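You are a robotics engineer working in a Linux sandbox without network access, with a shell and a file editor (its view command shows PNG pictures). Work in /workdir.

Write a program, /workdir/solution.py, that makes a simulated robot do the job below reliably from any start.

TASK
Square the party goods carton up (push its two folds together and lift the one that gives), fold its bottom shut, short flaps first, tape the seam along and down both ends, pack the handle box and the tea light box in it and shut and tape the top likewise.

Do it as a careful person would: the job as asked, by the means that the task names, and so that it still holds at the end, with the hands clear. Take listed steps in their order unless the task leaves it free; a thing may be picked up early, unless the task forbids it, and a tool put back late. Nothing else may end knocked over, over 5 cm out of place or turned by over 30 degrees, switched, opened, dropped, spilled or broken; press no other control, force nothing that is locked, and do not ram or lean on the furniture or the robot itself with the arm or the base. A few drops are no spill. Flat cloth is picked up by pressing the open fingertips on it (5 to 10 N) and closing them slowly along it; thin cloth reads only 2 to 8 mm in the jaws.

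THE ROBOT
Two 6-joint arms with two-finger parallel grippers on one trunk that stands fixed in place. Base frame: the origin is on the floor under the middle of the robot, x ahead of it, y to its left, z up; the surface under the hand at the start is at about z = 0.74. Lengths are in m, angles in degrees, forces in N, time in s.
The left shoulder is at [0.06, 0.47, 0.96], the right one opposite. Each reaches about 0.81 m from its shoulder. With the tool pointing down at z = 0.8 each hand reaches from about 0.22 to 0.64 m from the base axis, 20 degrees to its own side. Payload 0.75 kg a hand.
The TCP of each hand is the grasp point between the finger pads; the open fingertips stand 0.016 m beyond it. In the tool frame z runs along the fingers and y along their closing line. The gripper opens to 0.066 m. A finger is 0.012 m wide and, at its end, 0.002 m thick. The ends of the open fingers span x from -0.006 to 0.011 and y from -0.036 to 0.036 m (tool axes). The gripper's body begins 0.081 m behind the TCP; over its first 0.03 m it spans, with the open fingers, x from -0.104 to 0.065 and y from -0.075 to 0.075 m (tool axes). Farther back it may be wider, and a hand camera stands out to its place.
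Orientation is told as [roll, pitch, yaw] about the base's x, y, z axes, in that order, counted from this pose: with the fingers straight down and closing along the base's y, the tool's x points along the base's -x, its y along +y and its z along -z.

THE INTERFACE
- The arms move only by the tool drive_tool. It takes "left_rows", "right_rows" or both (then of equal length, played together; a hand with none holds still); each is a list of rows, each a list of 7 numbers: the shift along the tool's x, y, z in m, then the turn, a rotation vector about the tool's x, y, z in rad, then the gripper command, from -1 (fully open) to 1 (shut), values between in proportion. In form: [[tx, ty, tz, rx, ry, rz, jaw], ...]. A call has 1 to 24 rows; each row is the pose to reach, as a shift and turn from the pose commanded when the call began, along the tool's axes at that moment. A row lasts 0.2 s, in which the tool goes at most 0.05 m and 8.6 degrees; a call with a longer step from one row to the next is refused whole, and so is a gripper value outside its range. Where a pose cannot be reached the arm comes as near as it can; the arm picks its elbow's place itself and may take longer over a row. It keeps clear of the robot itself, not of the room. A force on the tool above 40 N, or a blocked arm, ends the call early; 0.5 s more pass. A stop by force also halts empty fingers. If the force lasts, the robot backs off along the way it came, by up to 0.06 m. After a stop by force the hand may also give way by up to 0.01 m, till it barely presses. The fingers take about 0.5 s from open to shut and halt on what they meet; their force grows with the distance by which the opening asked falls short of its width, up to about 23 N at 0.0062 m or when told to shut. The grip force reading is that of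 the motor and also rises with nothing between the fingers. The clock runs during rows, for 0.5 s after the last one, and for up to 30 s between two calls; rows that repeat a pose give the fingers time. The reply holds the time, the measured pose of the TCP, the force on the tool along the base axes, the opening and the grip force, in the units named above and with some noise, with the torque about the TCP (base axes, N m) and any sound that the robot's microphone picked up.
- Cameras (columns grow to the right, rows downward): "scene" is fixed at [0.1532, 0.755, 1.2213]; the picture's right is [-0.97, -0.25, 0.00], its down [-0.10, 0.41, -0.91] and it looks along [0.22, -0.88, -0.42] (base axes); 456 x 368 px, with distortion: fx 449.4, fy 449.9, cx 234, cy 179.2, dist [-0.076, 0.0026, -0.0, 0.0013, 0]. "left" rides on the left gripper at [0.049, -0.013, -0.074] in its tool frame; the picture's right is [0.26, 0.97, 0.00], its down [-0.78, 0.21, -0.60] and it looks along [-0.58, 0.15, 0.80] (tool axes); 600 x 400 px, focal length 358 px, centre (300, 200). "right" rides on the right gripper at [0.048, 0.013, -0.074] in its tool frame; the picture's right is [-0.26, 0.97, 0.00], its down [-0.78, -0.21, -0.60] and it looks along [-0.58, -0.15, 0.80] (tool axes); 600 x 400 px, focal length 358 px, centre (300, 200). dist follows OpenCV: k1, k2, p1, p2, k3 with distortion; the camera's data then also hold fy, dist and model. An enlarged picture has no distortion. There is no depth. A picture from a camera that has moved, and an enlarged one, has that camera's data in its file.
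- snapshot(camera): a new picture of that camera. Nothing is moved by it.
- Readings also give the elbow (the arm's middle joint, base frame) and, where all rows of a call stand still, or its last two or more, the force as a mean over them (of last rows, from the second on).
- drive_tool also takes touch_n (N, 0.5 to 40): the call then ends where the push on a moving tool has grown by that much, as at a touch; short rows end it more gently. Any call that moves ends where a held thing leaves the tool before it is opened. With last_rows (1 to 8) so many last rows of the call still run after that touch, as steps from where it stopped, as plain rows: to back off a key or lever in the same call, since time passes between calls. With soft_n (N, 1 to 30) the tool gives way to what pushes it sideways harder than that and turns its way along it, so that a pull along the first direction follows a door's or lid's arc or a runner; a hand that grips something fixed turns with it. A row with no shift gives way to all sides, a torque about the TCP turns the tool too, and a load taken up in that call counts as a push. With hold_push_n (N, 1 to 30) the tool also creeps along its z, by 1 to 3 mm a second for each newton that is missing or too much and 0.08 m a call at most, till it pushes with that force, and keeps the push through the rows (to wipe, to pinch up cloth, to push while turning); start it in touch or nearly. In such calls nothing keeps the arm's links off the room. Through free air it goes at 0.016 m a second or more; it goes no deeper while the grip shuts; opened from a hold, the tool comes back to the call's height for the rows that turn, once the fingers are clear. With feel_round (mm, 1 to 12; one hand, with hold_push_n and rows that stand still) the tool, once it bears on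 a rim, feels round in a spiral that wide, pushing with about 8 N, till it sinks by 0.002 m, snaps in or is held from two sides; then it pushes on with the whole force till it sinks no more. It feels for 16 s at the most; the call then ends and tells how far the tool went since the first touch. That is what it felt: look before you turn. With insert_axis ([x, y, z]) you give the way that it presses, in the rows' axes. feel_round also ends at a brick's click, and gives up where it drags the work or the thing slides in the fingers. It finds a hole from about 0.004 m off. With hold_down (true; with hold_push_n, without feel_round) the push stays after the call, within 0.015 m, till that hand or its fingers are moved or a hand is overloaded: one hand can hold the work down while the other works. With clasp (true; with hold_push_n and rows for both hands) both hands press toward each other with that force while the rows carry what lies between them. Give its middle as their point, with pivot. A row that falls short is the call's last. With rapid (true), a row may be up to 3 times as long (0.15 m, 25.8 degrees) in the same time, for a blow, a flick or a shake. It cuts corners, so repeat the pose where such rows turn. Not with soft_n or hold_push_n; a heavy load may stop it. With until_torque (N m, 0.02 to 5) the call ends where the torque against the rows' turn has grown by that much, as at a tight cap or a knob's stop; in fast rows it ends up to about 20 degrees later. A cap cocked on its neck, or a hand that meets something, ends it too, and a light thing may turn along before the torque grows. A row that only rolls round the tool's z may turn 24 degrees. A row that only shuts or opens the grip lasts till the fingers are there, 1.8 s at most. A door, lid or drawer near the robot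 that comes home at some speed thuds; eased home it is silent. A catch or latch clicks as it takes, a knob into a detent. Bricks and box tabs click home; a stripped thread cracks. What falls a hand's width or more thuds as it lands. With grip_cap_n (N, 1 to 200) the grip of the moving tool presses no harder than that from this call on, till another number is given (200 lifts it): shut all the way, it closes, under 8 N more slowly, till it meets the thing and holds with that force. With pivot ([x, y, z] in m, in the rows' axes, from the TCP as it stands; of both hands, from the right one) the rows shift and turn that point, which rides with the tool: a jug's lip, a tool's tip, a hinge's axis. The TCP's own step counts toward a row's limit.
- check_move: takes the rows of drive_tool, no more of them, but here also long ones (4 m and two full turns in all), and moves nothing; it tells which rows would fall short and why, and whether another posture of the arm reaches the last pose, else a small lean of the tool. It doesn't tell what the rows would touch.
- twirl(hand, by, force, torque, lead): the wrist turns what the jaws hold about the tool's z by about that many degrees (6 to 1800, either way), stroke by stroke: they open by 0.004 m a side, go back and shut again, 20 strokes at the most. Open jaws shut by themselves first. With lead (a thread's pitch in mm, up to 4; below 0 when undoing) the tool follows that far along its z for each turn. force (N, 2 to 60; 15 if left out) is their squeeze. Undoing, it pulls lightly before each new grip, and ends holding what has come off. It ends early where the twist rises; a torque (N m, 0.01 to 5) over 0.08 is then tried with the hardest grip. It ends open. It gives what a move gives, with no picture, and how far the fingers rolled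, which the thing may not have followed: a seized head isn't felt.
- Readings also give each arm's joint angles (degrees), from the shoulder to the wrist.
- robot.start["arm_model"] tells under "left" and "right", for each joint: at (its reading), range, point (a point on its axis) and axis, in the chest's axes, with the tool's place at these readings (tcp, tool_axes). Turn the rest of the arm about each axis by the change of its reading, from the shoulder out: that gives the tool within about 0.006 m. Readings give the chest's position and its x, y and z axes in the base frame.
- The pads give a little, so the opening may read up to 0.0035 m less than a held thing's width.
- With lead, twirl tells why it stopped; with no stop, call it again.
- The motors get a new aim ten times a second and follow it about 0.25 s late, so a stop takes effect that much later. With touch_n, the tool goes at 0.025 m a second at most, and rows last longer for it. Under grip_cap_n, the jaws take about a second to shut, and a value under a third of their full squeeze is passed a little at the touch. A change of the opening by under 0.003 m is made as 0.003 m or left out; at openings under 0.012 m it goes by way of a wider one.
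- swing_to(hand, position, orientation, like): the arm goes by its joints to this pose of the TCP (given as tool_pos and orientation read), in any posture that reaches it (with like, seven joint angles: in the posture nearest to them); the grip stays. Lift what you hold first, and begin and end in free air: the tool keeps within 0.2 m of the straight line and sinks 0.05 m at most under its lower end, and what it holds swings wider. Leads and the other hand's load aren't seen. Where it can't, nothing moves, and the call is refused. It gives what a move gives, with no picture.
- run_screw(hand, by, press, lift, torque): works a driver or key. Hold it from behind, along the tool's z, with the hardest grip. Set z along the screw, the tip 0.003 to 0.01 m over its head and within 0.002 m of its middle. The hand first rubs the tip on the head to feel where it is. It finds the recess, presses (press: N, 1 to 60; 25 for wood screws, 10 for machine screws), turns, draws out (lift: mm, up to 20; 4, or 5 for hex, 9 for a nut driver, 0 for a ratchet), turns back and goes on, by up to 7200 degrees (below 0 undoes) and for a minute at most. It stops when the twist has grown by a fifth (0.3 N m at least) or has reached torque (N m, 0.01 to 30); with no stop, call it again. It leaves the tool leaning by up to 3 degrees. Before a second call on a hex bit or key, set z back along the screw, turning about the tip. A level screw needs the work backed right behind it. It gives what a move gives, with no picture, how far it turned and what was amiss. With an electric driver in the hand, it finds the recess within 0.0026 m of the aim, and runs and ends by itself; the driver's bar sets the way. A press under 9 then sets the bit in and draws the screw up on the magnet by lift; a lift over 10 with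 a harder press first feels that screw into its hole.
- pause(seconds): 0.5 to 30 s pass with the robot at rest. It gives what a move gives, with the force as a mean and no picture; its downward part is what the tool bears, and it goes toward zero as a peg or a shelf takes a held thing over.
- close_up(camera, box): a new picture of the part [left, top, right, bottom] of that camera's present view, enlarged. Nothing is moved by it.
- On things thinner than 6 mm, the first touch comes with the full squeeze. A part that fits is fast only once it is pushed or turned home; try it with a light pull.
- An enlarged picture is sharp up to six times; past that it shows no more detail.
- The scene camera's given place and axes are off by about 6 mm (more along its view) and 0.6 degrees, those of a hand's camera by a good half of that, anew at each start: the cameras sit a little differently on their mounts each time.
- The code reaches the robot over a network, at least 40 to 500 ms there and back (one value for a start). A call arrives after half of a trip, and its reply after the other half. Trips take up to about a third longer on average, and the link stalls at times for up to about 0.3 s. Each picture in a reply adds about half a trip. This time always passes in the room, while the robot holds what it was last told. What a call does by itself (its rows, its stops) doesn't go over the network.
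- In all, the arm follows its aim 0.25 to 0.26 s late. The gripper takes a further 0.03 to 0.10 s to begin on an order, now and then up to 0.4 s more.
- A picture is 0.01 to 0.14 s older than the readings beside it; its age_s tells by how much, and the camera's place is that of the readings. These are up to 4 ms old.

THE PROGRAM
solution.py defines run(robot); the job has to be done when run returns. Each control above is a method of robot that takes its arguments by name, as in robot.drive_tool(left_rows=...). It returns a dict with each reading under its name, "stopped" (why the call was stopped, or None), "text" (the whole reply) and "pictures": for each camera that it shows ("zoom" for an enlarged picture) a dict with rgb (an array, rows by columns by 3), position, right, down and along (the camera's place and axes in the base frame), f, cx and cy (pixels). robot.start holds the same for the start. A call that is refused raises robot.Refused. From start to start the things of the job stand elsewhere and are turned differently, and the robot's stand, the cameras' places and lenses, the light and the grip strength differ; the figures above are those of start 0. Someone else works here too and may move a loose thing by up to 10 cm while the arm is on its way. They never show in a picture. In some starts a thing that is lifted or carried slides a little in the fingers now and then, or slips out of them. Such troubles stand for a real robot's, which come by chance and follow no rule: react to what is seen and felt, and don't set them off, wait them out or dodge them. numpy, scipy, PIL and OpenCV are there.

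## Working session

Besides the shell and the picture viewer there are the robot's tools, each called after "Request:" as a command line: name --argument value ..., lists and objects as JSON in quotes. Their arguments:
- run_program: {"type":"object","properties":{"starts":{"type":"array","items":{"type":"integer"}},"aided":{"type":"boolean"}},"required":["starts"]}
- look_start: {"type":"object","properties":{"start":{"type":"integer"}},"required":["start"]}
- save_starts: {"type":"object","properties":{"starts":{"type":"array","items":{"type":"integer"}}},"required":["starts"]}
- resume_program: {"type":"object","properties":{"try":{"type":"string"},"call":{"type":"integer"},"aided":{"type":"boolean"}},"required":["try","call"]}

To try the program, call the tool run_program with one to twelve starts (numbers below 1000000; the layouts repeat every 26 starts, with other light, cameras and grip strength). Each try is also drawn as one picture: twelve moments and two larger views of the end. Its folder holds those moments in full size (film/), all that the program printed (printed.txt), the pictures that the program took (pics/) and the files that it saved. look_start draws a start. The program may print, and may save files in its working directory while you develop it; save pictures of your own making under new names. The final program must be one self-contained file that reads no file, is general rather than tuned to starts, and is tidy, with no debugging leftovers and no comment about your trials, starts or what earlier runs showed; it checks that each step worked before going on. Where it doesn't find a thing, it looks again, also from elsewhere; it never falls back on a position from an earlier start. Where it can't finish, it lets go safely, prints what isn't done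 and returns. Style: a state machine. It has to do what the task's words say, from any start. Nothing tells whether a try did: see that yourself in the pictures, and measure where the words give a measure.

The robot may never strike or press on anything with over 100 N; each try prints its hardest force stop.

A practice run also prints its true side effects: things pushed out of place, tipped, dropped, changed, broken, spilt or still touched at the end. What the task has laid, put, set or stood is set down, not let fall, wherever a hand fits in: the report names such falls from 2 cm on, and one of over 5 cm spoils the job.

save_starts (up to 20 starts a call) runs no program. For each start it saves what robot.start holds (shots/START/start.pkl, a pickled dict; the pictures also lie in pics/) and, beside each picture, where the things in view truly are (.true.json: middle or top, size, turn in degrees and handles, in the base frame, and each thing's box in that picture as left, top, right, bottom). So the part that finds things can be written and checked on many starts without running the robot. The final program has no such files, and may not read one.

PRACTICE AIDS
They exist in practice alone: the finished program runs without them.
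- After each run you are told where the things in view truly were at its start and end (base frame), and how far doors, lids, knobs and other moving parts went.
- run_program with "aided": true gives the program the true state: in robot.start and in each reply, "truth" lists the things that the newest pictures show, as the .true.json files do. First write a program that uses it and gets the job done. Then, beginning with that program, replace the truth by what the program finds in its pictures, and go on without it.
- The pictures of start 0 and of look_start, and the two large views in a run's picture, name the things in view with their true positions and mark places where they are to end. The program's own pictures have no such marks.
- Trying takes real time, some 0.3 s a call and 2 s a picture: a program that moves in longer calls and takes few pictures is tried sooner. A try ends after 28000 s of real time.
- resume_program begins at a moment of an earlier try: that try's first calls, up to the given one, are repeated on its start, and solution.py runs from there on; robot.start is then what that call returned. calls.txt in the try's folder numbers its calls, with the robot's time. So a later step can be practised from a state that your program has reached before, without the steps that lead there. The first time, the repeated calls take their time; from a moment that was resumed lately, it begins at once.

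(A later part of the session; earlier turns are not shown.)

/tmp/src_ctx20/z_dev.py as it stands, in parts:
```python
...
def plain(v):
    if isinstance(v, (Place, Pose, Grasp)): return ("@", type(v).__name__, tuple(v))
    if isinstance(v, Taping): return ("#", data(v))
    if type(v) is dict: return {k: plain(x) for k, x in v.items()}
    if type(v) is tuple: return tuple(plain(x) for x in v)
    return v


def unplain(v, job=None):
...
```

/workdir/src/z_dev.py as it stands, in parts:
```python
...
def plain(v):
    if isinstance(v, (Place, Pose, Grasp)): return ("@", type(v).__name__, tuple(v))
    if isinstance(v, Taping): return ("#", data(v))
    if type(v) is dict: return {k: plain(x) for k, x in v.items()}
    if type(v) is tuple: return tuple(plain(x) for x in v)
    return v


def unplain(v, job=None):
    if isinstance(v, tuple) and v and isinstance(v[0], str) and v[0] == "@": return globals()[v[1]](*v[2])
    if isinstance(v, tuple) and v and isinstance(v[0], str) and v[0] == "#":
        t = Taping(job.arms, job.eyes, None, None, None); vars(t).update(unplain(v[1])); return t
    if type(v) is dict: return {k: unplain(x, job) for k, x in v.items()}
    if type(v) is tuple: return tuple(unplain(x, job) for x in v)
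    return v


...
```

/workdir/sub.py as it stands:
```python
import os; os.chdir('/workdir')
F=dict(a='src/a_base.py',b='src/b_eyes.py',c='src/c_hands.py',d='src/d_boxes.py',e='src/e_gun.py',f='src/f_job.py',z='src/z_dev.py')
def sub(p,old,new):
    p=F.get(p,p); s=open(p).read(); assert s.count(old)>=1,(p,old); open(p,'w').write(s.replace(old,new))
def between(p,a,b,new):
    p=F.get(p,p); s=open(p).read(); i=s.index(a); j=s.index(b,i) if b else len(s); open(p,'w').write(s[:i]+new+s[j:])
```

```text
truly, parts that move: party goods carton back wall turns from 90 (shut) to 0 (open) degrees: 178 at the start, 49.8 to 178 on the way, 92.3 at the end; party goods carton left wall turns from 90 (shut) to 0 (open) degrees: 2 at the start, 2 to 130.2 on the way, 87.7 at the end; party goods carton front bottom flap turns from 90 (shut) to 0 (open) degrees: 0 at the start, -1.5 to 3 on the way, -0 at the end; party goods carton back bottom flap turns from 90 (shut) to 0 (open) degrees: 0 at the start, -1.9 to 0.3 on the way, -1.1 at the end; party goods carton left bottom flap turns from 90 (shut) to 0 (open) degrees: 0 at the start, 0 to 167 on the way, 102.4 at the end; party goods carton front top flap turns from 90 (shut) to 0 (open) degrees: 0 at the start, -2.7 to 2.9 on the way, 1.2 at the end; party goods carton back top flap turns from 90 (shut) to 0 (open) degrees: 0 at the start, -1 to 3.3 on the way, 0.2 at the end; party goods carton left top flap turns from 90 (shut) to 0 (open) degrees: 0 at the start, 0 to 0 on the way, 0 at the end
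stand_up: stopped in row 8 (left hand): the arm was blocked (hand on something outside)
Traceback (most recent call last):
  File "solution.py", line 2324, in run
    pickle.dump(dict(state=job.state, **{k: data(o) for k, o in parts.items()}), open("at_%03d_%s.pkl" % (job.arms.count, job.state), "wb"))
    ~~~~~~~~~~~^^^^^^^^^^^^^^^^^^^^^^^^^^^^^^^^^^^^^^^^^^^^^^^^^^^^^^^^^^^^^^^^^^^^^^^^^^^^^^^^^^^^^^^^^^^^^^^^^^^^^^^^^^^^^^^^^^^^^^^^^^^^^
_pickle.PicklingError: Can't pickle <class '<run_path>.Place'>: import of module '<run_path>' failed

start 91: the program crashed; ended at 276 s after 162 calls; force stops 0; side effects: none; picture: runs/135_start91/film.png
truly, at the start (base frame, m): party goods carton middle [0.43, -0.03, 0.742], turned -90.0 degrees; handle box middle [0.366, 0.178, 0.759], turned 103.0 degrees; party goods carton inside top [0.375, -0.03, 0.828], turned -90.0 degrees; tea light box middle [0.586, 0.275, 0.758], turned 90.0 degrees; party goods carton back wall middle [0.43, -0.2, 0.752], turned to 178.0 degrees (shut 90.0, open 0.0); party goods carton back bottom flap middle [0.326, -0.2, 0.752], turned to 0.0 degrees (shut 90.0, open 0.0); party goods carton front bottom flap middle [0.326, -0.03, 0.742], turned to 0.0 degrees (shut 90.0, open 0.0); party goods carton left wall middle [0.43, 0.005, 0.749], turned to 2.0 degrees (shut 90.0, open 0.0); party goods carton left bottom flap middle [0.33, 0.005, 0.749], turned to 0.0 degrees (shut 90.0, open 0.0); party goods carton back top flap middle [0.534, -0.2, 0.752], turned to 0.0 degrees (shut 90.0, open 0.0); party goods carton front top flap middle [0.534, -0.03, 0.742], turned to 0.0 degrees (shut 90.0, open 0.0); party goods carton left top flap middle [0.53, 0.005, 0.749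], turned to 0.0 degrees (shut 90.0, open 0.0); blue tape gun middle [0.454, -0.501, 0.769], turned 10.0 degrees; carton leaflet middle [0.814, -0.135, 0.873], turned -90.0 degrees
truly, at the end (base frame, m): party goods carton middle [0.355, -0.211, 0.886], turned -15.0 degrees; handle box middle [0.363, 0.309, 0.759], turned 174.0 degrees; party goods carton inside top [0.377, -0.128, 0.941], turned -15.0 degrees; tea light box middle [0.545, 0.311, 0.758], turned 176.0 degrees; party goods carton front bottom flap middle [0.355, -0.212, 0.99], turned to -1.2 degrees (shut 90.0, open 0.0); party goods carton left bottom flap middle [0.303, -0.11, 0.936], turned to 99.5 degrees (shut 90.0, open 0.0); party goods carton back bottom flap middle [0.406, -0.044, 0.99], turned to -1.3 degrees (shut 90.0, open 0.0); party goods carton right bottom flap middle [0.457, -0.147, 0.936], turned to 99.7 degrees (shut 90.0, open 0.0); party goods carton left wall middle [0.262, -0.097, 0.886], turned to 87.7 degrees (shut 90.0, open 0.0); party goods carton right wall middle [0.498, -0.159, 0.886], turned to 87.7 degrees (shut 90.0, open 0.0); party goods carton back wall middle [0.405, -0.045, 0.886], turned to 92.3 degrees (shut 90.0, open 0.0); party goods carton front top flap middle [0.355, -0.211, 0.783], turned to 0.9 degrees (shut 90.0, open 0.0); party goods carton left top flap middle [0.262, -0.097, 0.787], turned to -0.4 degrees (shut 90.0, open 0.0); party goods carton right top flap middle [0.498, -0.159, 0.787], turned to -0.0 degrees (shut 90.0, open 0.0); party goods carton back top flap middle [0.405, -0.045, 0.783], turned to 0.3 degrees (shut 90.0, open 0.0)
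truly, parts that move: party goods carton back wall turns from 90 (shut) to 0 (open) degrees: 178 at the start, 51.1 to 178 on the way, 92.3 at the end; party goods carton back bottom flap turns from 90 (shut) to 0 (open) degrees: 0 at the start, -2.8 to 0 on the way, -1.3 at the end; party goods carton front bottom flap turns from 90 (shut) to 0 (open) degrees: 0 at the start, -4.9 to 0.2 on the way, -1.2 at the end; party goods carton left wall turns from 90 (shut) to 0 (open) degrees: 2 at the start, 2 to 128.9 on the way, 87.7 at the end; party goods carton left bottom flap turns from 90 (shut) to 0 (open) degrees: 0 at the start, 0 to 167.3 on the way, 99.5 at the end; party goods carton back top flap turns from 90 (shut) to 0 (open) degrees: 0 at the start, -1.3 to 4.3 on the way, 0.3 at the end; party goods carton front top flap turns from 90 (shut) to 0 (open) degrees: 0 at the start, -0.8 to 2.8 on the way, 0.9 at the end; party goods carton left top flap turns from 90 (shut) to 0 (open) degrees: 0 at the start, -0.4 to 0 on the way, -0.4 at the end
Traceback (most recent call last):
  File "solution.py", line 2324, in run
    pickle.dump(dict(state=job.state, **{k: data(o) for k, o in parts.items()}), open("at_%03d_%s.pkl" % (job.arms.count, job.state), "wb"))
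    ~~~~~~~~~~~^^^^^^^^^^^^^^^^^^^^^^^^^^^^^^^^^^^^^^^^^^^^^^^^^^^^^^^^^^^^^^^^^^^^^^^^^^^^^^^^^^^^^^^^^^^^^^^^^^^^^^^^^^^^^^^^^^^^^^^^^^^^^
_pickle.PicklingError: Can't pickle <class '<run_path>.Place'>: import of module '<run_path>' failed

start 92: the program crashed; ended at 296 s after 167 calls; force stops 0; side effects: none; picture: runs/135_start92/film.png
truly, at the start (base frame, m): party goods carton middle [0.442, -0.072, 0.742], turned -72.0 degrees; handle box middle [0.407, 0.299, 0.759], turned 96.0 degrees; party goods carton inside top [0.39, -0.089, 0.828], turned -72.0 degrees; tea light box middle [0.561, 0.269, 0.758], turned 33.0 degrees; party goods carton left bottom flap middle [0.336, -0.069, 0.749], turned to 0.0 degrees (shut 90.0, open 0.0); party goods carton front bottom flap middle [0.344, -0.104, 0.742], turned to 0.0 degrees (shut 90.0, open 0.0); party goods carton left wall middle [0.431, -0.038, 0.749], turned to 2.0 degrees (shut 90.0, open 0.0); party goods carton back bottom flap middle [0.396, -0.266, 0.752], turned to 0.0 degrees (shut 90.0, open 0.0); party goods carton back wall middle [0.495, -0.233, 0.752], turned to 178.0 degrees (shut 90.0, open 0.0); party goods carton left top flap middle [0.526, -0.007, 0.749], turned to 0.0 degrees (shut 90.0, open 0.0); party goods carton front top flap middle [0.541, -0.04, 0.742], turned to 0.0 degrees (shut 90.0, open 0.0); party goods carton back top flap middle [0.594, -0.201, 0.752], turned to -0.0 degrees (shut 90.0, open 0.0)
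truly, at the end (base frame, m): party goods carton middle [0.344, -0.218, 0.886], turned -15.0 degrees; party goods carton inside top [0.367, -0.134, 0.941], turned -15.0 degrees; tea light box middle [0.548, 0.306, 0.758], turned 3.0 degrees; party goods carton front bottom flap middle [0.344, -0.218, 0.99], turned to -0.3 degrees (shut 90.0, open 0.0); party goods carton left bottom flap middle [0.294, -0.116, 0.939], turned to 96.3 degrees (shut 90.0, open 0.0); party goods carton right bottom flap middle [0.447, -0.154, 0.938], turned to 96.4 degrees (shut 90.0, open 0.0); party goods carton back bottom flap middle [0.396, -0.051, 0.99], turned to -1.2 degrees (shut 90.0, open 0.0); party goods carton left wall middle [0.253, -0.103, 0.886], turned to 87.7 degrees (shut 90.0, open 0.0); party goods carton right wall middle [0.488, -0.167, 0.886], turned to 87.7 degrees (shut 90.0, open 0.0); party goods carton back wall middle [0.396, -0.052, 0.886], turned to 92.3 degrees (shut 90.0, open 0.0); party goods carton front top flap middle [0.345, -0.217, 0.783], turned to 0.4 degrees (shut 90.0, open 0.0); party goods carton left top flap middle [0.253, -0.103, 0.787], turned to 0.0 degrees (shut 90.0, open 0.0); party goods carton right top flap middle [0.487, -0.167, 0.787], turned to 1.3 degrees (shut 90.0, open 0.0); party goods carton back top flap middle [0.396, -0.053, 0.783], turned to 1.1 degrees (shut 90.0, open 0.0)
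truly, parts that move: party goods carton left bottom flap turns from 90 (shut) to 0 (open) degrees: 0 at the start, -0.8 to 165.2 on the way, 96.3 at the end; party goods carton front bottom flap turns from 90 (shut) to 0 (open) degrees: 0 at the start, -1.7 to 1.7 on the way, -0.3 at the end; party goods carton left wall turns from 90 (shut) to 0 (open) degrees: 2 at the start, 2 to 133.6 on the way, 87.7 at the end; party goods carton back bottom flap turns from 90 (shut) to 0 (open) degrees: 0 at the start, -2.6 to 0.2 on the way, -1.2 at the end; party goods carton back wall turns from 90 (shut) to 0 (open) degrees: 178 at the start, 46.4 to 178 on the way, 92.3 at the end; party goods carton left top flap turns from 90 (shut) to 0 (open) degrees: 0 at the start, 0 to 0 on the way, 0 at the end; party goods carton front top flap turns from 90 (shut) to 0 (open) degrees: 0 at the start, -1.5 to 3.4 on the way, 0.4 at the end; party goods carton back top flap turns from 90 (shut) to 0 (open) degrees: -0 at the start, -1.7 to 5.9 on the way, 1.1 at the end
Traceback (most recent call last):
  File "solution.py", line 2324, in run
    pickle.dump(dict(state=job.state, **{k: data(o) for k, o in parts.items()}), open("at_%03d_%s.pkl" % (job.arms.count, job.state), "wb"))
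    ~~~~~~~~~~~^^^^^^^^^^^^^^^^^^^^^^^^^^^^^^^^^^^^^^^^^^^^^^^^^^^^^^^^^^^^^^^^^^^^^^^^^^^^^^^^^^^^^^^^^^^^^^^^^^^^^^^^^^^^^^^^^^^^^^^^^^^^^
_pickle.PicklingError: Can't pickle <class '<run_path>.Place'>: import of module '<run_path>' failed

start 94: the program crashed; ended at 317 s after 184 calls; force stops 0; side effects: none; picture: runs/135_start94/film.png
truly, at the start (base frame, m): handle box middle [0.441, 0.188, 0.759], turned -85.0 degrees; party goods carton inside top [0.283, -0.163, 0.828], turned -78.0 degrees; tea light box middle [0.284, 0.082, 0.758], turned 57.0 degrees; party goods carton back wall middle [0.37, -0.318, 0.752], turned to 178.0 degrees (shut 90.0, open 0.0); party goods carton back top flap middle [0.472, -0.297, 0.752], turned to 0.0 degrees (shut 90.0, open 0.0); party goods carton front top flap middle [0.438, -0.131, 0.742], turned to 0.0 degrees (shut 90.0, open 0.0); party goods carton left wall middle [0.329, -0.117, 0.749], turned to 2.0 degrees (shut 90.0, open 0.0); party goods carton left top flap middle [0.427, -0.097, 0.749], turned to 0.0 degrees (shut 90.0, open 0.0); party goods carton back bottom flap middle [0.269, -0.339, 0.752], turned to 0.0 degrees (shut 90.0, open 0.0); party goods carton front bottom flap middle [0.234, -0.172, 0.742], turned to 0.0 degrees (shut 90.0, open 0.0); party goods carton left bottom flap middle [0.231, -0.137, 0.749], turned to 0.0 degrees (shut 90.0, open 0.0); carton leaflet middle [0.762, -0.312, 0.873], turned -87.0 degrees
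truly, at the end (base frame, m): party goods carton middle [0.347, -0.217, 0.886], turned -12.0 degrees; handle box middle [0.365, 0.207, 0.759], turned -2.0 degrees; party goods carton inside top [0.365, -0.132, 0.941], turned -12.0 degrees; tea light box middle [0.58, 0.208, 0.758], turned 179.0 degrees; party goods carton front bottom flap middle [0.347, -0.218, 0.99], turned to -1.1 degrees (shut 90.0, open 0.0); party goods carton left bottom flap middle [0.29, -0.118, 0.935], turned to 100.9 degrees (shut 90.0, open 0.0); party goods carton back bottom flap middle [0.39, -0.048, 0.99], turned to -1.2 degrees (shut 90.0, open 0.0); party goods carton right bottom flap middle [0.446, -0.148, 0.935], turned to 100.9 degrees (shut 90.0, open 0.0); party goods carton left wall middle [0.249, -0.107, 0.886], turned to 87.7 degrees (shut 90.0, open 0.0); party goods carton right wall middle [0.487, -0.158, 0.886], turned to 87.7 degrees (shut 90.0, open 0.0); party goods carton back wall middle [0.389, -0.049, 0.886], turned to 92.3 degrees (shut 90.0, open 0.0); party goods carton front top flap middle [0.347, -0.216, 0.783], turned to 1.3 degrees (shut 90.0, open 0.0); party goods carton left top flap middle [0.249, -0.107, 0.787], turned to 0.0 degrees (shut 90.0, open 0.0); party goods carton right top flap middle [0.487, -0.158, 0.787], turned to -0.0 degrees (shut 90.0, open 0.0); party goods carton back top flap middle [0.389, -0.049, 0.783], turned to 0.5 degrees (shut 90.0, open 0.0)
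truly, parts that move: party goods carton back wall turns from 90 (shut) to 0 (open) degrees: 178 at the start, 50 to 178 on the way, 92.3 at the end; party goods carton back top flap turns from 90 (shut) to 0 (open) degrees: 0 at the start, -0.8 to 3.8 on the way, 0.5 at the end; party goods carton front top flap turns from 90 (shut) to 0 (open) degrees: 0 at the start, -1.4 to 1.6 on the way, 1.3 at the end; party goods carton left wall turns from 90 (shut) to 0 (open) degrees: 2 at the start, 2 to 130 on the way, 87.7 at the end; party goods carton left top flap turns from 90 (shut) to 0 (open) degrees: 0 at the start, 0 to 0 on the way, 0 at the end; party goods carton back bottom flap turns from 90 (shut) to 0 (open) degrees: 0 at the start, -3.3 to 0.1 on the way, -1.2 at the end; party goods carton front bottom flap turns from 90 (shut) to 0 (open) degrees: 0 at the start, -3.8 to 0.9 on the way, -1.1 at the end; party goods carton left bottom flap turns from 90 (shut) to 0 (open) degrees: 0 at the start, 0 to 167.7 on the way, 100.9 at the end
stand_up: stopped in row 8 (right hand): the arm was blocked (hand on something outside)
Traceback (most recent call last):
  File "solution.py", line 2324, in run
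    pickle.dump(dict(state=job.state, **{k: data(o) for k, o in parts.items()}), open("at_%03d_%s.pkl" % (job.arms.count, job.state), "wb"))
    ~~~~~~~~~~~^^^^^^^^^^^^^^^^^^^^^^^^^^^^^^^^^^^^^^^^^^^^^^^^^^^^^^^^^^^^^^^^^^^^^^^^^^^^^^^^^^^^^^^^^^^^^^^^^^^^^^^^^^^^^^^^^^^^^^^^^^^^^
_pickle.PicklingError: Can't pickle <class '<run_path>.Place'>: import of module '<run_path>' failed

start 96: the program crashed; ended at 275 s after 168 calls; force stops 0; side effects: none; picture: runs/135_start96/film.png
truly, at the start (base frame, m): handle box middle [0.295, 0.243, 0.759], turned 10.0 degrees; party goods carton inside top [0.234, -0.003, 0.828], turned -88.0 degrees; tea light box middle [0.47, 0.32, 0.758], turned 103.0 degrees; party goods carton left wall middle [0.287, 0.034, 0.749], turned to 2.0 degrees (shut 90.0, open 0.0); party goods carton left bottom flap middle [0.188, 0.03, 0.749], turned to 0.0 degrees (shut 90.0, open 0.0); party goods carton front bottom flap middle [0.185, -0.005, 0.742], turned to 0.0 degrees (shut 90.0, open 0.0); party goods carton left top flap middle [0.387, 0.038, 0.749], turned to 0.0 degrees (shut 90.0, open 0.0); party goods carton front top flap middle [0.393, 0.003, 0.742], turned to 0.0 degrees (shut 90.0, open 0.0); party goods carton back wall middle [0.295, -0.171, 0.752], turned to 178.0 degrees (shut 90.0, open 0.0); party goods carton back bottom flap middle [0.192, -0.175, 0.752], turned to 0.0 degrees (shut 90.0, open 0.0); party goods carton back top flap middle [0.399, -0.167, 0.752], turned to 0.0 degrees (shut 90.0, open 0.0); carton leaflet middle [0.687, -0.056, 0.873], turned -95.0 degrees
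truly, at the end (base frame, m): party goods carton middle [0.352, -0.204, 0.886], turned -15.0 degrees; handle box middle [0.612, 0.389, 0.759], turned -177.0 degrees; party goods carton inside top [0.374, -0.12, 0.941], turned -15.0 degrees; tea light box middle [0.554, 0.471, 0.758], turned -177.0 degrees; party goods carton front bottom flap middle [0.352, -0.205, 0.99], turned to -1.1 degrees (shut 90.0, open 0.0); party goods carton left bottom flap middle [0.3, -0.102, 0.938], turned to 96.6 degrees (shut 90.0, open 0.0); party goods carton right bottom flap middle [0.454, -0.139, 0.938], turned to 97.0 degrees (shut 90.0, open 0.0); party goods carton back bottom flap middle [0.402, -0.037, 0.99], turned to -1.2 degrees (shut 90.0, open 0.0); party goods carton left wall middle [0.259, -0.09, 0.886], turned to 87.7 degrees (shut 90.0, open 0.0); party goods carton right wall middle [0.495, -0.151, 0.886], turned to 87.7 degrees (shut 90.0, open 0.0); party goods carton back wall middle [0.402, -0.037, 0.886], turned to 92.3 degrees (shut 90.0, open 0.0); party goods carton front top flap middle [0.353, -0.203, 0.783], turned to 1.0 degrees (shut 90.0, open 0.0); party goods carton left top flap middle [0.259, -0.09, 0.787], turned to 0.1 degrees (shut 90.0, open 0.0); party goods carton right top flap middle [0.495, -0.151, 0.787], turned to 0.1 degrees (shut 90.0, open 0.0); party goods carton back top flap middle [0.402, -0.038, 0.783], turned to 0.9 degrees (shut 90.0, open 0.0); blue tape gun middle [0.402, -0.431, 0.769], turned 10.0 degrees
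truly, parts that move: party goods carton left wall turns from 90 (shut) to 0 (open) degrees: 2 at the start, 2 to 123.3 on the way, 87.7 at the end; party goods carton left bottom flap turns from 90 (shut) to 0 (open) degrees: 0 at the start, -0.1 to 161 on the way, 96.6 at the end; party goods carton front bottom flap turns from 90 (shut) to 0 (open) degrees: 0 at the start, -6.3 to 0.7 on the way, -1.1 at the end; party goods carton left top flap turns from 90 (shut) to 0 (open) degrees: 0 at the start, 0 to 0.2 on the way, 0.1 at the end; party goods carton front top flap turns from 90 (shut) to 0 (open) degrees: 0 at the start, -0.7 to 3.3 on the way, 1 at the end; party goods carton back wall turns from 90 (shut) to 0 (open) degrees: 178 at the start, 56.7 to 178 on the way, 92.3 at the end; party goods carton back bottom flap turns from 90 (shut) to 0 (open) degrees: 0 at the start, -5.3 to 0 on the way, -1.2 at the end; party goods carton back top flap turns from 90 (shut) to 0 (open) degrees: 0 at the start, -2 to 2.6 on the way, 0.9 at the end
Traceback (most recent call last):
  File "solution.py", line 2324, in run
    pickle.dump(dict(state=job.state, **{k: data(o) for k, o in parts.items()}), open("at_%03d_%s.pkl" % (job.arms.count, job.state), "wb"))
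    ~~~~~~~~~~~^^^^^^^^^^^^^^^^^^^^^^^^^^^^^^^^^^^^^^^^^^^^^^^^^^^^^^^^^^^^^^^^^^^^^^^^^^^^^^^^^^^^^^^^^^^^^^^^^^^^^^^^^^^^^^^^^^^^^^^^^^^^^
_pickle.PicklingError: Can't pickle <class '<run_path>.Place'>: import of module '<run_path>' failed

start 97: the program crashed; ended at 199 s after 117 calls; force stops 0; side effects: none; picture: runs/135_start97/film.png
truly, at the start (base frame, m): party goods carton middle [0.335, 0.013, 0.742], turned -95.0 degrees; handle box middle [0.359, 0.301, 0.759], turned 87.0 degrees; party goods carton inside top [0.281, 0.017, 0.828], turned -95.0 degrees; tea light box middle [0.482, 0.263, 0.758], turned 174.0 degrees; party goods carton left wall middle [0.338, 0.048, 0.749], turned to 2.0 degrees (shut 90.0, open 0.0); party goods carton front bottom flap middle [0.232, 0.021, 0.742], turned to 0.0 degrees (shut 90.0, open 0.0); party goods carton left bottom flap middle [0.239, 0.056, 0.749], turned to 0.0 degrees (shut 90.0, open 0.0); party goods carton back wall middle [0.322, -0.156, 0.752], turned to 178.0 degrees (shut 90.0, open 0.0); party goods carton back bottom flap middle [0.218, -0.148, 0.752], turned to 0.0 degrees (shut 90.0, open 0.0); party goods carton front top flap middle [0.439, 0.005, 0.742], turned to 0.0 degrees (shut 90.0, open 0.0); party goods carton left top flap middle [0.438, 0.04, 0.749], turned to 0.0 degrees (shut 90.0, open 0.0); party goods carton back top flap middle [0.425, -0.165, 0.752], turned to 0.0 degrees (shut 90.0, open 0.0)
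truly, at the end (base frame, m): party goods carton middle [0.349, -0.222, 0.886], turned -11.0 degrees; handle box middle [0.359, 0.301, 0.759], turned 87.0 degrees; party goods carton inside top [0.365, -0.137, 0.941], turned -11.0 degrees; tea light box middle [0.482, 0.263, 0.758], turned 174.0 degrees; party goods carton front bottom flap middle [0.349, -0.223, 0.99], turned to -0.6 degrees (shut 90.0, open 0.0); party goods carton left bottom flap middle [0.291, -0.124, 0.943], turned to 89.9 degrees (shut 90.0, open 0.0); party goods carton right bottom flap middle [0.446, -0.151, 0.942], turned to 91.9 degrees (shut 90.0, open 0.0); party goods carton back bottom flap middle [0.388, -0.053, 0.99], turned to 0.1 degrees (shut 90.0, open 0.0); party goods carton left wall middle [0.249, -0.115, 0.886], turned to 87.7 degrees (shut 90.0, open 0.0); party goods carton right wall middle [0.488, -0.161, 0.886], turned to 87.7 degrees (shut 90.0, open 0.0); party goods carton back wall middle [0.388, -0.053, 0.886], turned to 92.3 degrees (shut 90.0, open 0.0); party goods carton front top flap middle [0.349, -0.222, 0.783], turned to 0.9 degrees (shut 90.0, open 0.0); party goods carton left top flap middle [0.249, -0.115, 0.787], turned to 0.0 degrees (shut 90.0, open 0.0); party goods carton right top flap middle [0.488, -0.161, 0.787], turned to 0.0 degrees (shut 90.0, open 0.0); party goods carton back top flap middle [0.388, -0.054, 0.783], turned to 1.2 degrees (shut 90.0, open 0.0)
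truly, parts that move: party goods carton left wall turns from 90 (shut) to 0 (open) degrees: 2 at the start, 2 to 135 on the way, 87.7 at the end; party goods carton front bottom flap turns from 90 (shut) to 0 (open) degrees: 0 at the start, -2 to 1.1 on the way, -0.6 at the end; party goods carton left bottom flap turns from 90 (shut) to 0 (open) degrees: 0 at the start, -2.5 to 161 on the way, 89.9 at the end; party goods carton back wall turns from 90 (shut) to 0 (open) degrees: 178 at the start, 45 to 178 on the way, 92.3 at the end; party goods carton back bottom flap turns from 90 (shut) to 0 (open) degrees: 0 at the start, 0 to 0.1 on the way, 0.1 at the end; party goods carton front top flap turns from 90 (shut) to 0 (open) degrees: 0 at the start, -1 to 2.7 on the way, 0.9 at the end; party goods carton left top flap turns from 90 (shut) to 0 (open) degrees: 0 at the start, 0 to 0 on the way, 0 at the end; party goods carton back top flap turns from 90 (shut) to 0 (open) degrees: 0 at the start, -1 to 3.8 on the way, 1.2 at the end
Traceback (most recent call last):
  File "solution.py", line 2324, in run
    pickle.dump(dict(state=job.state, **{k: data(o) for k, o in parts.items()}), open("at_%03d_%s.pkl" % (job.arms.count, job.state), "wb"))
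    ~~~~~~~~~~~^^^^^^^^^^^^^^^^^^^^^^^^^^^^^^^^^^^^^^^^^^^^^^^^^^^^^^^^^^^^^^^^^^^^^^^^^^^^^^^^^^^^^^^^^^^^^^^^^^^^^^^^^^^^^^^^^^^^^^^^^^^^^
_pickle.PicklingError: Can't pickle <class '<run_path>.Place'>: import of module '<run_path>' failed

start 98: the program crashed; ended at 302 s after 165 calls; force stops 0; side effects: none; picture: runs/135_start98/film.png
truly, at the start (base frame, m): party goods carton middle [0.337, -0.141, 0.742], turned -79.0 degrees; handle box middle [0.323, 0.063, 0.759], turned 166.0 degrees; tea light box middle [0.448, 0.262, 0.758], turned 94.0 degrees; party goods carton left wall middle [0.331, -0.106, 0.749], turned to 2.0 degrees (shut 90.0, open 0.0); party goods carton front top flap middle [0.439, -0.121, 0.742], turned to 0.0 degrees (shut 90.0, open 0.0); party goods carton left top flap middle [0.429, -0.088, 0.749], turned to 0.0 degrees (shut 90.0, open 0.0); party goods carton back wall middle [0.369, -0.308, 0.752], turned to 178.0 degrees (shut 90.0, open 0.0); party goods carton back top flap middle [0.471, -0.288, 0.752], turned to 0.0 degrees (shut 90.0, open 0.0); party goods carton left bottom flap middle [0.233, -0.125, 0.749], turned to 0.0 degrees (shut 90.0, open 0.0); party goods carton back bottom flap middle [0.267, -0.327, 0.752], turned to 0.0 degrees (shut 90.0, open 0.0); carton leaflet middle [0.693, -0.096, 0.873], turned -92.0 degrees; blue tape gun middle [0.365, -0.52, 0.769], turned 5.0 degrees
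truly, at the end (base frame, m): party goods carton middle [0.336, -0.22, 0.886], turned -9.0 degrees; handle box middle [0.58, 0.298, 0.759], turned -179.0 degrees; party goods carton inside top [0.349, -0.135, 0.941], turned -9.0 degrees; tea light box middle [0.361, 0.297, 0.758], turned -180.0 degrees; party goods carton front bottom flap middle [0.336, -0.221, 0.99], turned to -1.3 degrees (shut 90.0, open 0.0); party goods carton right bottom flap middle [0.431, -0.146, 0.936], turned to 100.2 degrees (shut 90.0, open 0.0); party goods carton back bottom flap middle [0.369, -0.049, 0.99], turned to -1.2 degrees (shut 90.0, open 0.0); party goods carton left bottom flap middle [0.274, -0.124, 0.936], turned to 99.9 degrees (shut 90.0, open 0.0); party goods carton right wall middle [0.473, -0.154, 0.886], turned to 87.7 degrees (shut 90.0, open 0.0); party goods carton left wall middle [0.232, -0.116, 0.886], turned to 87.7 degrees (shut 90.0, open 0.0); party goods carton back wall middle [0.369, -0.05, 0.886], turned to 92.3 degrees (shut 90.0, open 0.0); party goods carton front top flap middle [0.336, -0.22, 0.783], turned to 0.9 degrees (shut 90.0, open 0.0); party goods carton right top flap middle [0.473, -0.154, 0.787], turned to -0.0 degrees (shut 90.0, open 0.0); party goods carton left top flap middle [0.232, -0.116, 0.787], turned to 0.0 degrees (shut 90.0, open 0.0); party goods carton back top flap middle [0.369, -0.051, 0.783], turned to 1.3 degrees (shut 90.0, open 0.0)
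truly, parts that move: party goods carton left wall turns from 90 (shut) to 0 (open) degrees: 2 at the start, 2 to 129.4 on the way, 87.7 at the end; party goods carton front top flap turns from 90 (shut) to 0 (open) degrees: 0 at the start, -2.6 to 2.9 on the way, 0.9 at the end; party goods carton left top flap turns from 90 (shut) to 0 (open) degrees: 0 at the start, 0 to 0 on the way, 0 at the end; party goods carton back wall turns from 90 (shut) to 0 (open) degrees: 178 at the start, 50.6 to 178 on the way, 92.3 at the end; party goods carton back top flap turns from 90 (shut) to 0 (open) degrees: 0 at the start, -0.7 to 5.7 on the way, 1.3 at the end; party goods carton left bottom flap turns from 90 (shut) to 0 (open) degrees: 0 at the start, -0.7 to 164.8 on the way, 99.9 at the end; party goods carton back bottom flap turns from 90 (shut) to 0 (open) degrees: 0 at the start, -9.6 to 0.1 on the way, -1.2 at the end; party goods carton front bottom flap turns from 90 (shut) to 0 (open) degrees: 0 at the start, -9.2 to 0.6 on the way, -1.3 at the end
Traceback (most recent call last):
  File "solution.py", line 2324, in run
    pickle.dump(dict(state=job.state, **{k: data(o) for k, o in parts.items()}), open("at_%03d_%s.pkl" % (job.arms.count, job.state), "wb"))
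    ~~~~~~~~~~~^^^^^^^^^^^^^^^^^^^^^^^^^^^^^^^^^^^^^^^^^^^^^^^^^^^^^^^^^^^^^^^^^^^^^^^^^^^^^^^^^^^^^^^^^^^^^^^^^^^^^^^^^^^^^^^^^^^^^^^^^^^^^
_pickle.PicklingError: Can't pickle <class '<run_path>.Place'>: import of module '<run_path>' failed

start 99: the program crashed; ended at 508 s after 298 calls; force stops 0; side effects: none; picture: runs/135_start99/film.png
truly, at the start (base frame, m): handle box middle [0.527, 0.256, 0.759], turned -52.0 degrees; party goods carton inside top [0.37, -0.091, 0.828], turned -70.0 degrees; tea light box middle [0.654, 0.102, 0.758], turned 23.0 degrees; party goods carton left bottom flap middle [0.315, -0.074, 0.749], turned to 0.0 degrees (shut 90.0, open 0.0); cord end middle [0.341, 0.573, 0.746], turned 0.0 degrees; party goods carton front bottom flap middle [0.324, -0.108, 0.742], turned to 0.0 degrees (shut 90.0, open 0.0); cord end middle [0.387, 0.573, 0.746], turned 180.0 degrees; party goods carton back bottom flap middle [0.383, -0.267, 0.752], turned to 0.0 degrees (shut 90.0, open 0.0); party goods carton left wall middle [0.409, -0.039, 0.749], turned to 2.0 degrees (shut 90.0, open 0.0); small bucket middle [0.56, 0.644, 0.794], turned -102.0 degrees; party goods carton back wall middle [0.48, -0.231, 0.752], turned to 178.0 degrees (shut 90.0, open 0.0); small bucket middle [0.575, 0.812, 0.794], turned -76.0 degrees; party goods carton left top flap middle [0.502, -0.004, 0.749], turned to 0.0 degrees (shut 90.0, open 0.0); party goods carton front top flap middle [0.518, -0.035, 0.742], turned to 0.0 degrees (shut 90.0, open 0.0); party goods carton back top flap middle [0.578, -0.194, 0.752], turned to 0.0 degrees (shut 90.0, open 0.0); small bucket middle [0.565, 0.98, 0.794], turned -86.0 degrees
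truly, at the end (base frame, m): party goods carton middle [0.328, -0.218, 0.886], turned -8.0 degrees; handle box middle [0.367, 0.25, 0.759], turned -2.0 degrees; party goods carton inside top [0.34, -0.132, 0.941], turned -8.0 degrees; tea light box middle [0.548, 0.234, 0.758], turned 1.0 degrees; party goods carton front bottom flap middle [0.328, -0.219, 0.99], turned to -1.1 degrees (shut 90.0, open 0.0); party goods carton right bottom flap middle [0.422, -0.143, 0.936], turned to 100.0 degrees (shut 90.0, open 0.0); party goods carton back bottom flap middle [0.36, -0.046, 0.99], turned to -1.2 degrees (shut 90.0, open 0.0); party goods carton left bottom flap middle [0.265, -0.122, 0.936], turned to 100.1 degrees (shut 90.0, open 0.0); party goods carton right wall middle [0.464, -0.15, 0.886], turned to 87.7 degrees (shut 90.0, open 0.0); party goods carton left wall middle [0.223, -0.115, 0.886], turned to 87.7 degrees (shut 90.0, open 0.0); party goods carton back wall middle [0.36, -0.047, 0.886], turned to 92.3 degrees (shut 90.0, open 0.0); party goods carton front top flap middle [0.328, -0.217, 0.783], turned to 1.2 degrees (shut 90.0, open 0.0); party goods carton right top flap middle [0.464, -0.15, 0.787], turned to 0.0 degrees (shut 90.0, open 0.0); party goods carton left top flap middle [0.223, -0.115, 0.787], turned to 0.0 degrees (shut 90.0, open 0.0); party goods carton back top flap middle [0.36, -0.048, 0.783], turned to 0.8 degrees (shut 90.0, open 0.0)
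truly, parts that move: party goods carton left bottom flap turns from 90 (shut) to 0 (open) degrees: 0 at the start, 0 to 166.1 on the way, 100.1 at the end; party goods carton front bottom flap turns from 90 (shut) to 0 (open) degrees: 0 at the start, -5.4 to 0.9 on the way, -1.1 at the end; party goods carton back bottom flap turns from 90 (shut) to 0 (open) degrees: 0 at the start, -7.2 to 0.1 on the way, -1.2 at the end; party goods carton left wall turns from 90 (shut) to 0 (open) degrees: 2 at the start, 2 to 128.5 on the way, 87.7 at the end; party goods carton back wall turns from 90 (shut) to 0 (open) degrees: 178 at the start, 51.5 to 178 on the way, 92.3 at the end; party goods carton left top flap turns from 90 (shut) to 0 (open) degrees: 0 at the start, 0 to 0 on the way, 0 at the end; party goods carton front top flap turns from 90 (shut) to 0 (open) degrees: 0 at the start, -2 to 2 on the way, 1.2 at the end; party goods carton back top flap turns from 90 (shut) to 0 (open) degrees: 0 at the start, -1 to 4.7 on the way, 0.8 at the end
square_up: the carton is not between the hands
Traceback (most recent call last):
  File "solution.py", line 2324, in run
    pickle.dump(dict(state=job.state, **{k: data(o) for k, o in parts.items()}), open("at_%03d_%s.pkl" % (job.arms.count, job.state), "wb"))
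    ~~~~~~~~~~~^^^^^^^^^^^^^^^^^^^^^^^^^^^^^^^^^^^^^^^^^^^^^^^^^^^^^^^^^^^^^^^^^^^^^^^^^^^^^^^^^^^^^^^^^^^^^^^^^^^^^^^^^^^^^^^^^^^^^^^^^^^^^
_pickle.PicklingError: Can't pickle <class '<run_path>.Place'>: import of module '<run_path>' failed

start 100: the program crashed; ended at 361 s after 178 calls; force stops 0; side effects: none; picture: runs/135_start100/film.png
truly, at the start (base frame, m): party goods carton middle [0.386, -0.298, 0.742], turned -93.0 degrees; handle box middle [0.278, 0.023, 0.759], turned -6.0 degrees; party goods carton inside top [0.332, -0.295, 0.828], turned -93.0 degrees; tea light box middle [0.404, -0.06, 0.758], turned 87.0 degrees; party goods carton back wall middle [0.379, -0.467, 0.752], turned to 178.0 degrees (shut 90.0, open 0.0); party goods carton back bottom flap middle [0.275, -0.463, 0.752], turned to 0.0 degrees (shut 90.0, open 0.0); party goods carton back top flap middle [0.482, -0.472, 0.752], turned to 0.0 degrees (shut 90.0, open 0.0); party goods carton front bottom flap middle [0.283, -0.293, 0.742], turned to 0.0 degrees (shut 90.0, open 0.0); party goods carton left wall middle [0.388, -0.262, 0.749], turned to 2.0 degrees (shut 90.0, open 0.0); party goods carton left bottom flap middle [0.288, -0.258, 0.749], turned to 0.0 degrees (shut 90.0, open 0.0); party goods carton front top flap middle [0.49, -0.302, 0.742], turned to 0.0 degrees (shut 90.0, open 0.0); blue tape gun middle [0.444, -0.684, 0.769], turned 20.0 degrees; party goods carton left top flap middle [0.488, -0.267, 0.749], turned to 0.0 degrees (shut 90.0, open 0.0); carton leaflet middle [0.692, -0.314, 0.873], turned -90.0 degrees
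truly, at the end (base frame, m): party goods carton middle [0.339, -0.219, 0.886], turned -11.0 degrees; handle box middle [0.359, 0.213, 0.759], turned 3.0 degrees; party goods carton inside top [0.355, -0.133, 0.941], turned -11.0 degrees; tea light box middle [0.542, 0.215, 0.758], turned -177.0 degrees; party goods carton front bottom flap middle [0.339, -0.22, 0.99], turned to -1.0 degrees (shut 90.0, open 0.0); party goods carton right bottom flap middle [0.436, -0.147, 0.938], turned to 96.9 degrees (shut 90.0, open 0.0); party goods carton left bottom flap middle [0.28, -0.121, 0.939], turned to 96.0 degrees (shut 90.0, open 0.0); party goods carton back bottom flap middle [0.377, -0.048, 0.99], turned to -1.2 degrees (shut 90.0, open 0.0); party goods carton right wall middle [0.478, -0.156, 0.886], turned to 87.7 degrees (shut 90.0, open 0.0); party goods carton left wall middle [0.238, -0.112, 0.886], turned to 87.7 degrees (shut 90.0, open 0.0); party goods carton back wall middle [0.377, -0.049, 0.886], turned to 92.3 degrees (shut 90.0, open 0.0); party goods carton front top flap middle [0.339, -0.218, 0.783], turned to 1.0 degrees (shut 90.0, open 0.0); party goods carton right top flap middle [0.478, -0.156, 0.787], turned to -0.0 degrees (shut 90.0, open 0.0); party goods carton left top flap middle [0.238, -0.112, 0.787], turned to 0.0 degrees (shut 90.0, open 0.0); party goods carton back top flap middle [0.377, -0.05, 0.783], turned to 1.3 degrees (shut 90.0, open 0.0)
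truly, parts that move: party goods carton back wall turns from 90 (shut) to 0 (open) degrees: 178 at the start, 45.9 to 178 on the way, 92.3 at the end; party goods carton back bottom flap turns from 90 (shut) to 0 (open) degrees: 0 at the start, -4.2 to 0 on the way, -1.2 at the end; party goods carton back top flap turns from 90 (shut) to 0 (open) degrees: 0 at the start, -1.4 to 3.2 on the way, 1.3 at the end; party goods carton front bottom flap turns from 90 (shut) to 0 (open) degrees: 0 at the start, -2.9 to 0.5 on the way, -1 at the end; party goods carton left wall turns from 90 (shut) to 0 (open) degrees: 2 at the start, 2 to 134.1 on the way, 87.7 at the end; party goods carton left bottom flap turns from 90 (shut) to 0 (open) degrees: 0 at the start, -1.4 to 161.1 on the way, 96 at the end; party goods carton front top flap turns from 90 (shut) to 0 (open) degrees: 0 at the start, -0.5 to 3.7 on the way, 1 at the end; party goods carton left top flap turns from 90 (shut) to 0 (open) degrees: 0 at the start, 0 to 0 on the way, 0 at the end
Traceback (most recent call last):
  File "solution.py", line 2324, in run
    pickle.dump(dict(state=job.state, **{k: data(o) for k, o in parts.items()}), open("at_%03d_%s.pkl" % (job.arms.count, job.state), "wb"))
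    ~~~~~~~~~~~^^^^^^^^^^^^^^^^^^^^^^^^^^^^^^^^^^^^^^^^^^^^^^^^^^^^^^^^^^^^^^^^^^^^^^^^^^^^^^^^^^^^^^^^^^^^^^^^^^^^^^^^^^^^^^^^^^^^^^^^^^^^^
_pickle.PicklingError: Can't pickle <class '<run_path>.Place'>: import of module '<run_path>' failed

start 101: the program crashed; ended at 319 s after 204 calls; force stops 0; side effects: none; picture: runs/135_start101/film.png
truly, at the start (base frame, m): party goods carton middle [0.488, -0.247, 0.742], turned -92.0 degrees; handle box middle [0.384, -0.008, 0.759], turned 140.0 degrees; party goods carton inside top [0.433, -0.245, 0.828], turned -92.0 degrees; tea light box middle [0.556, 0.004, 0.758], turned -72.0 degrees; party goods carton back bottom flap middle [0.378, -0.413, 0.752], turned to 0.0 degrees (shut 90.0, open 0.0); party goods carton right bottom flap middle [0.381, -0.449, 0.745], turned to -0.0 degrees (shut 90.0, open 0.0); party goods carton back wall middle [0.482, -0.417, 0.752], turned to 178.0 degrees (shut 90.0, open 0.0); party goods carton front bottom flap middle [0.384, -0.244, 0.742], turned to 0.0 degrees (shut 90.0, open 0.0); party goods carton left bottom flap middle [0.389, -0.209, 0.749], turned to 0.0 degrees (shut 90.0, open 0.0); party goods carton left wall middle [0.489, -0.212, 0.749], turned to 2.0 degrees (shut 90.0, open 0.0); party goods carton back top flap middle [0.585, -0.421, 0.752], turned to 0.0 degrees (shut 90.0, open 0.0); party goods carton front top flap middle [0.591, -0.251, 0.742], turned to 0.0 degrees (shut 90.0, open 0.0); party goods carton left top flap middle [0.589, -0.216, 0.749], turned to 0.0 degrees (shut 90.0, open 0.0); blue tape gun middle [0.464, -0.725, 0.769], turned -1.0 degrees; carton leaflet middle [0.738, -0.264, 0.873], turned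 -88.0 degrees
truly, at the end (base frame, m): party goods carton middle [0.339, -0.21, 0.886], turned -14.0 degrees; handle box middle [0.353, 0.24, 0.759], turned -171.0 degrees; party goods carton inside top [0.359, -0.126, 0.941], turned -14.0 degrees; tea light box middle [0.559, 0.223, 0.758], turned -1.0 degrees; party goods carton front bottom flap middle [0.339, -0.211, 0.99], turned to -1.1 degrees (shut 90.0, open 0.0); party goods carton left bottom flap middle [0.286, -0.11, 0.939], turned to 96.1 degrees (shut 90.0, open 0.0); party goods carton right bottom flap middle [0.44, -0.144, 0.939], turned to 95.9 degrees (shut 90.0, open 0.0); party goods carton back bottom flap middle [0.387, -0.042, 0.99], turned to -1.2 degrees (shut 90.0, open 0.0); party goods carton right wall middle [0.481, -0.156, 0.886], turned to 87.7 degrees (shut 90.0, open 0.0); party goods carton left wall middle [0.244, -0.098, 0.886], turned to 87.7 degrees (shut 90.0, open 0.0); party goods carton back wall middle [0.386, -0.043, 0.886], turned to 92.3 degrees (shut 90.0, open 0.0); party goods carton front top flap middle [0.339, -0.209, 0.783], turned to 1.4 degrees (shut 90.0, open 0.0); party goods carton right top flap middle [0.481, -0.156, 0.787], turned to -0.0 degrees (shut 90.0, open 0.0); party goods carton left top flap middle [0.244, -0.098, 0.787], turned to 0.0 degrees (shut 90.0, open 0.0); party goods carton back top flap middle [0.386, -0.043, 0.783], turned to 0.2 degrees (shut 90.0, open 0.0)
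truly, parts that move: party goods carton back bottom flap turns from 90 (shut) to 0 (open) degrees: 0 at the start, -4.1 to 0.1 on the way, -1.2 at the end; party goods carton right bottom flap turns from 90 (shut) to 0 (open) degrees: -0 at the start, -2.9 to 161.8 on the way, 95.9 at the end; party goods carton back wall turns from 90 (shut) to 0 (open) degrees: 178 at the start, 46.7 to 178 on the way, 92.3 at the end; party goods carton front bottom flap turns from 90 (shut) to 0 (open) degrees: 0 at the start, -4.9 to 0.4 on the way, -1.1 at the end; party goods carton left bottom flap turns from 90 (shut) to 0 (open) degrees: 0 at the start, 0 to 166.6 on the way, 96.1 at the end; party goods carton left wall turns from 90 (shut) to 0 (open) degrees: 2 at the start, 2 to 133.3 on the way, 87.7 at the end; party goods carton back top flap turns from 90 (shut) to 0 (open) degrees: 0 at the start, -0.2 to 6.3 on the way, 0.2 at the end; party goods carton front top flap turns from 90 (shut) to 0 (open) degrees: 0 at the start, -0.3 to 3.2 on the way, 1.4 at the end
make_room: a finger has landed on the handle box
Traceback (most recent call last):
  File "solution.py", line 2324, in run
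    pickle.dump(dict(state=job.state, **{k: data(o) for k, o in parts.items()}), open("at_%03d_%s.pkl" % (job.arms.count, job.state), "wb"))
    ~~~~~~~~~~~^^^^^^^^^^^^^^^^^^^^^^^^^^^^^^^^^^^^^^^^^^^^^^^^^^^^^^^^^^^^^^^^^^^^^^^^^^^^^^^^^^^^^^^^^^^^^^^^^^^^^^^^^^^^^^^^^^^^^^^^^^^^^
_pickle.PicklingError: Can't pickle <class '<run_path>.Place'>: import of module '<run_path>' failed
```

```bash
cd /workdir && python3 - <<'E'
from sub import *
sub('z','return {k: plain(x) for k, x in v.items()}','return {plain(k): plain(x) for k, x in v.items()}')
sub('z','return {k: unplain(x, job) for k, x in v.items()}','return {unplain(k): unplain(x, job) for k, x in v.items()}')
E
for s in 86 94; do grep -B4 -A12 "!!" runs/135_start$s/log.txt | cut -c1-170; grep " roll:" runs/135_start$s/trace.txt | head -12 | cut -c1-200; done
```

```text
span 0.0145
gave 0.02217237378246839
== [141] bottom stand_up t=268
   [145] lying (425 -129 74.0)err(-5 -0 1.0) open 70 lw=70 sup 0.53 0.55 0.92 0.92
   !! ('stopped in row 8 (left hand): the arm was blocked (hand on something outside)',) [('stand_up', 1931), ('roll', 1107), ('drive', 315)]
stand_up: stopped in row 8 (left hand): the arm was blocked (hand on something outside)
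== [149] bottom recover t=287
   left [ 0.4498 -0.0051  0.8583] [32.8, 61.5, 0.0, 69.4, 103.9, 76.4, -89.1] [-2.8, 3.5, 1.7] 0.066
   right [ 0.3519 -0.2852  0.8538] [-1.8, 40.1, 0.0, 140.3, 104.2, 90.8, -135.1] [0.1, 1.0, -0.6] 0.0
== [156] bottom check_standing t=302
   [160] stands False sup 0.44 0.10 0.70 0.96 0.96
== [160] bottom stand_up t=304
   [164] lying (428 -151 69.7)err(-6 -1 0.7) open 73 lw=72 sup 0.09 0.48 0.92 0.92
span 0.0123
span 0.0088
== [174] bottom check_standing t=343
   [178] stands True sup 0.84 0.49 0.37 0.34 0.28
[146] roll:1104 l (441 49 1045) d(-3 3 1) F(-8 4 1) w66 r (331 -344 1046) d(-1 1 3) F(1 -1 3) w0   
[147] roll:1105 l (434 16 852) d(-2 -1 5) F(-7 6 5) w66 r (342 -315 850) d(1 1 3) F(-2 1 5) w0   
[148] roll:1106 l (432 -31 852) d(13 10 5) F(-7 10 5) w66 r (348 -299 850) d(2 -2 3) F(-4 -3 4) w0   
[149] roll:1107 l (444 -20 857) d(72 44 7) F(-3 4 2) w66 r (354 -269 852) d(8 -14 4) F(0 1 -1) w0 stopped in row 8 (left hand): the arm was blocked (hand on something outside); the commanded pose is n
[165] roll:1104 l (461 27 1034) d(-0 1 -10) F(-10 4 0) w66 r (319 -355 1043) d(-1 1 -1) F(0 -1 3) w0   
[166] roll:1105 l (448 1 838) d(-4 3 -10) F(-9 6 6) w66 r (329 -327 845) d(-2 0 -2) F(-3 0 5) w0   
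[167] roll:1106 l (439 -48 838) d(8 11 -10) F(-10 10 7) w66 r (336 -310 845) d(-2 -2 -3) F(-3 -3 5) w0   
[168] roll:1107 l (442 -42 839) d(64 44 -10) F(17 8 2) w66 r (344 -282 847) d(2 -13 -2) F(-11 -17 5) w0   
[169] roll:1110 l (352 75 849) d(10 16 -22) F(4 12 -9) w66 r (370 -177 866) d(23 -26 -4) F(-3 -18 4) w0   
[170] roll:1112 l (417 87 970) d(34 32 -6) F(-5 20 3) w66 r (405 -170 965) d(16 -25 -10) F(-9 -18 1) w0   
[171] roll:1112 l (420 85 943) d(37 31 6) F(-3 17 13) w66 r (405 -170 930) d(16 -25 -7) F(-8 -20 5) w0   
[172] roll:1117 l (423 86 920) d(40 32 8) F(-0 16 12) w66 r (412 -172 916) d(24 -27 6) F(-6 -18 12) w0   
span 0.01
gave 0.017616552563620047
== [97] bottom stand_up t=161
   [101] lying (393 -129 94.3)err(-2 -6 0.3) open 69 lw=69 sup 0.60 0.60 0.91 0.91
   !! ('stopped in row 8 (right hand): the arm was blocked (hand on something outside)',) [('stand_up', 1931), ('roll', 1107), ('drive', 315)]
stand_up: stopped in row 8 (right hand): the arm was blocked (hand on something outside)
== [105] bottom recover t=178
   left [ 0.3653 -0.0219  0.8548] [45.5, 48.7, 0.0, 102.2, 137.2, 68.8, -116.2] [-1.7, 2.3, 1.7] 0.0657
   right [ 0.3921 -0.3222  0.8517] [-8.9, 43.6, 0.0, 119.5, 81.5, 93.3, -118.5] [-1.4, 0.4, 1.4] 0.0
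== [112] bottom check_standing t=191
   [116] stands False sup 0.41 0.54 0.93 0.93 0.92
== [116] bottom stand_up t=193
   [120] lying (405 -139 95.4)err(1 -6 0.4) open 67 lw=66 sup 0.11 0.88 0.90 0.90
span 0.0226
span 0.0096
== [130] bottom check_standing t=227
   [134] stands True sup 0.85 0.29 0.26 0.30 0.31
[102] roll:1104 l (350 39 1049) d(-0 -2 6) F(1 -0 3) w66 r (380 -364 1046) d(-1 1 3) F(0 -0 2) w0   
[103] roll:1105 l (352 11 848) d(-1 1 1) F(-3 3 5) w66 r (376 -331 850) d(-2 4 2) F(-5 0 4) w0   
[104] roll:1106 l (362 -45 850) d(4 4 2) F(-5 10 4) w66 r (381 -318 849) d(4 -2 2) F(4 -4 -2) w0   
[105] roll:1107 l (365 -38 853) d(33 18 -1) F(-2 2 2) w66 r (390 -306 850) d(29 -41 3) F(-1 0 1) w0 stopped in row 8 (right hand): the arm was blocked (hand on something outside); the commanded pose i
[121] roll:1104 l (355 26 1039) d(-4 0 -4) F(1 0 3) w66 r (397 -378 1041) d(-1 1 -3) F(0 -0 3) w0   
[122] roll:1105 l (360 3 841) d(-2 6 -7) F(-3 4 4) w66 r (389 -349 846) d(-6 -0 -2) F(-4 1 4) w0   
[123] roll:1106 l (367 -58 840) d(-0 6 -8) F(-5 9 6) w66 r (393 -333 845) d(0 -4 -3) F(4 -4 -1) w0   
[124] roll:1107 l (370 -50 842) d(28 21 -12) F(-2 18 6) w64 r (397 -318 845) d(21 -41 -2) F(4 -27 1) w0   
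[125] roll:1110 l (367 82 851) d(24 23 -20) F(6 14 -10) w66 r (368 -175 857) d(21 -25 -13) F(4 -18 -8) w0   
[126] roll:1112 l (405 80 966) d(22 26 -10) F(-7 22 2) w66 r (412 -176 967) d(23 -31 -8) F(-5 -19 2) w0   
[127] roll:1112 l (407 81 940) d(24 26 3) F(-6 20 11) w66 r (418 -176 935) d(29 -31 -1) F(-5 -21 10) w0   
[128] roll:1117 l (413 81 919) d(30 27 7) F(-7 22 16) w66 r (422 -176 921) d(33 -31 11) F(-3 -19 17) w0   
```

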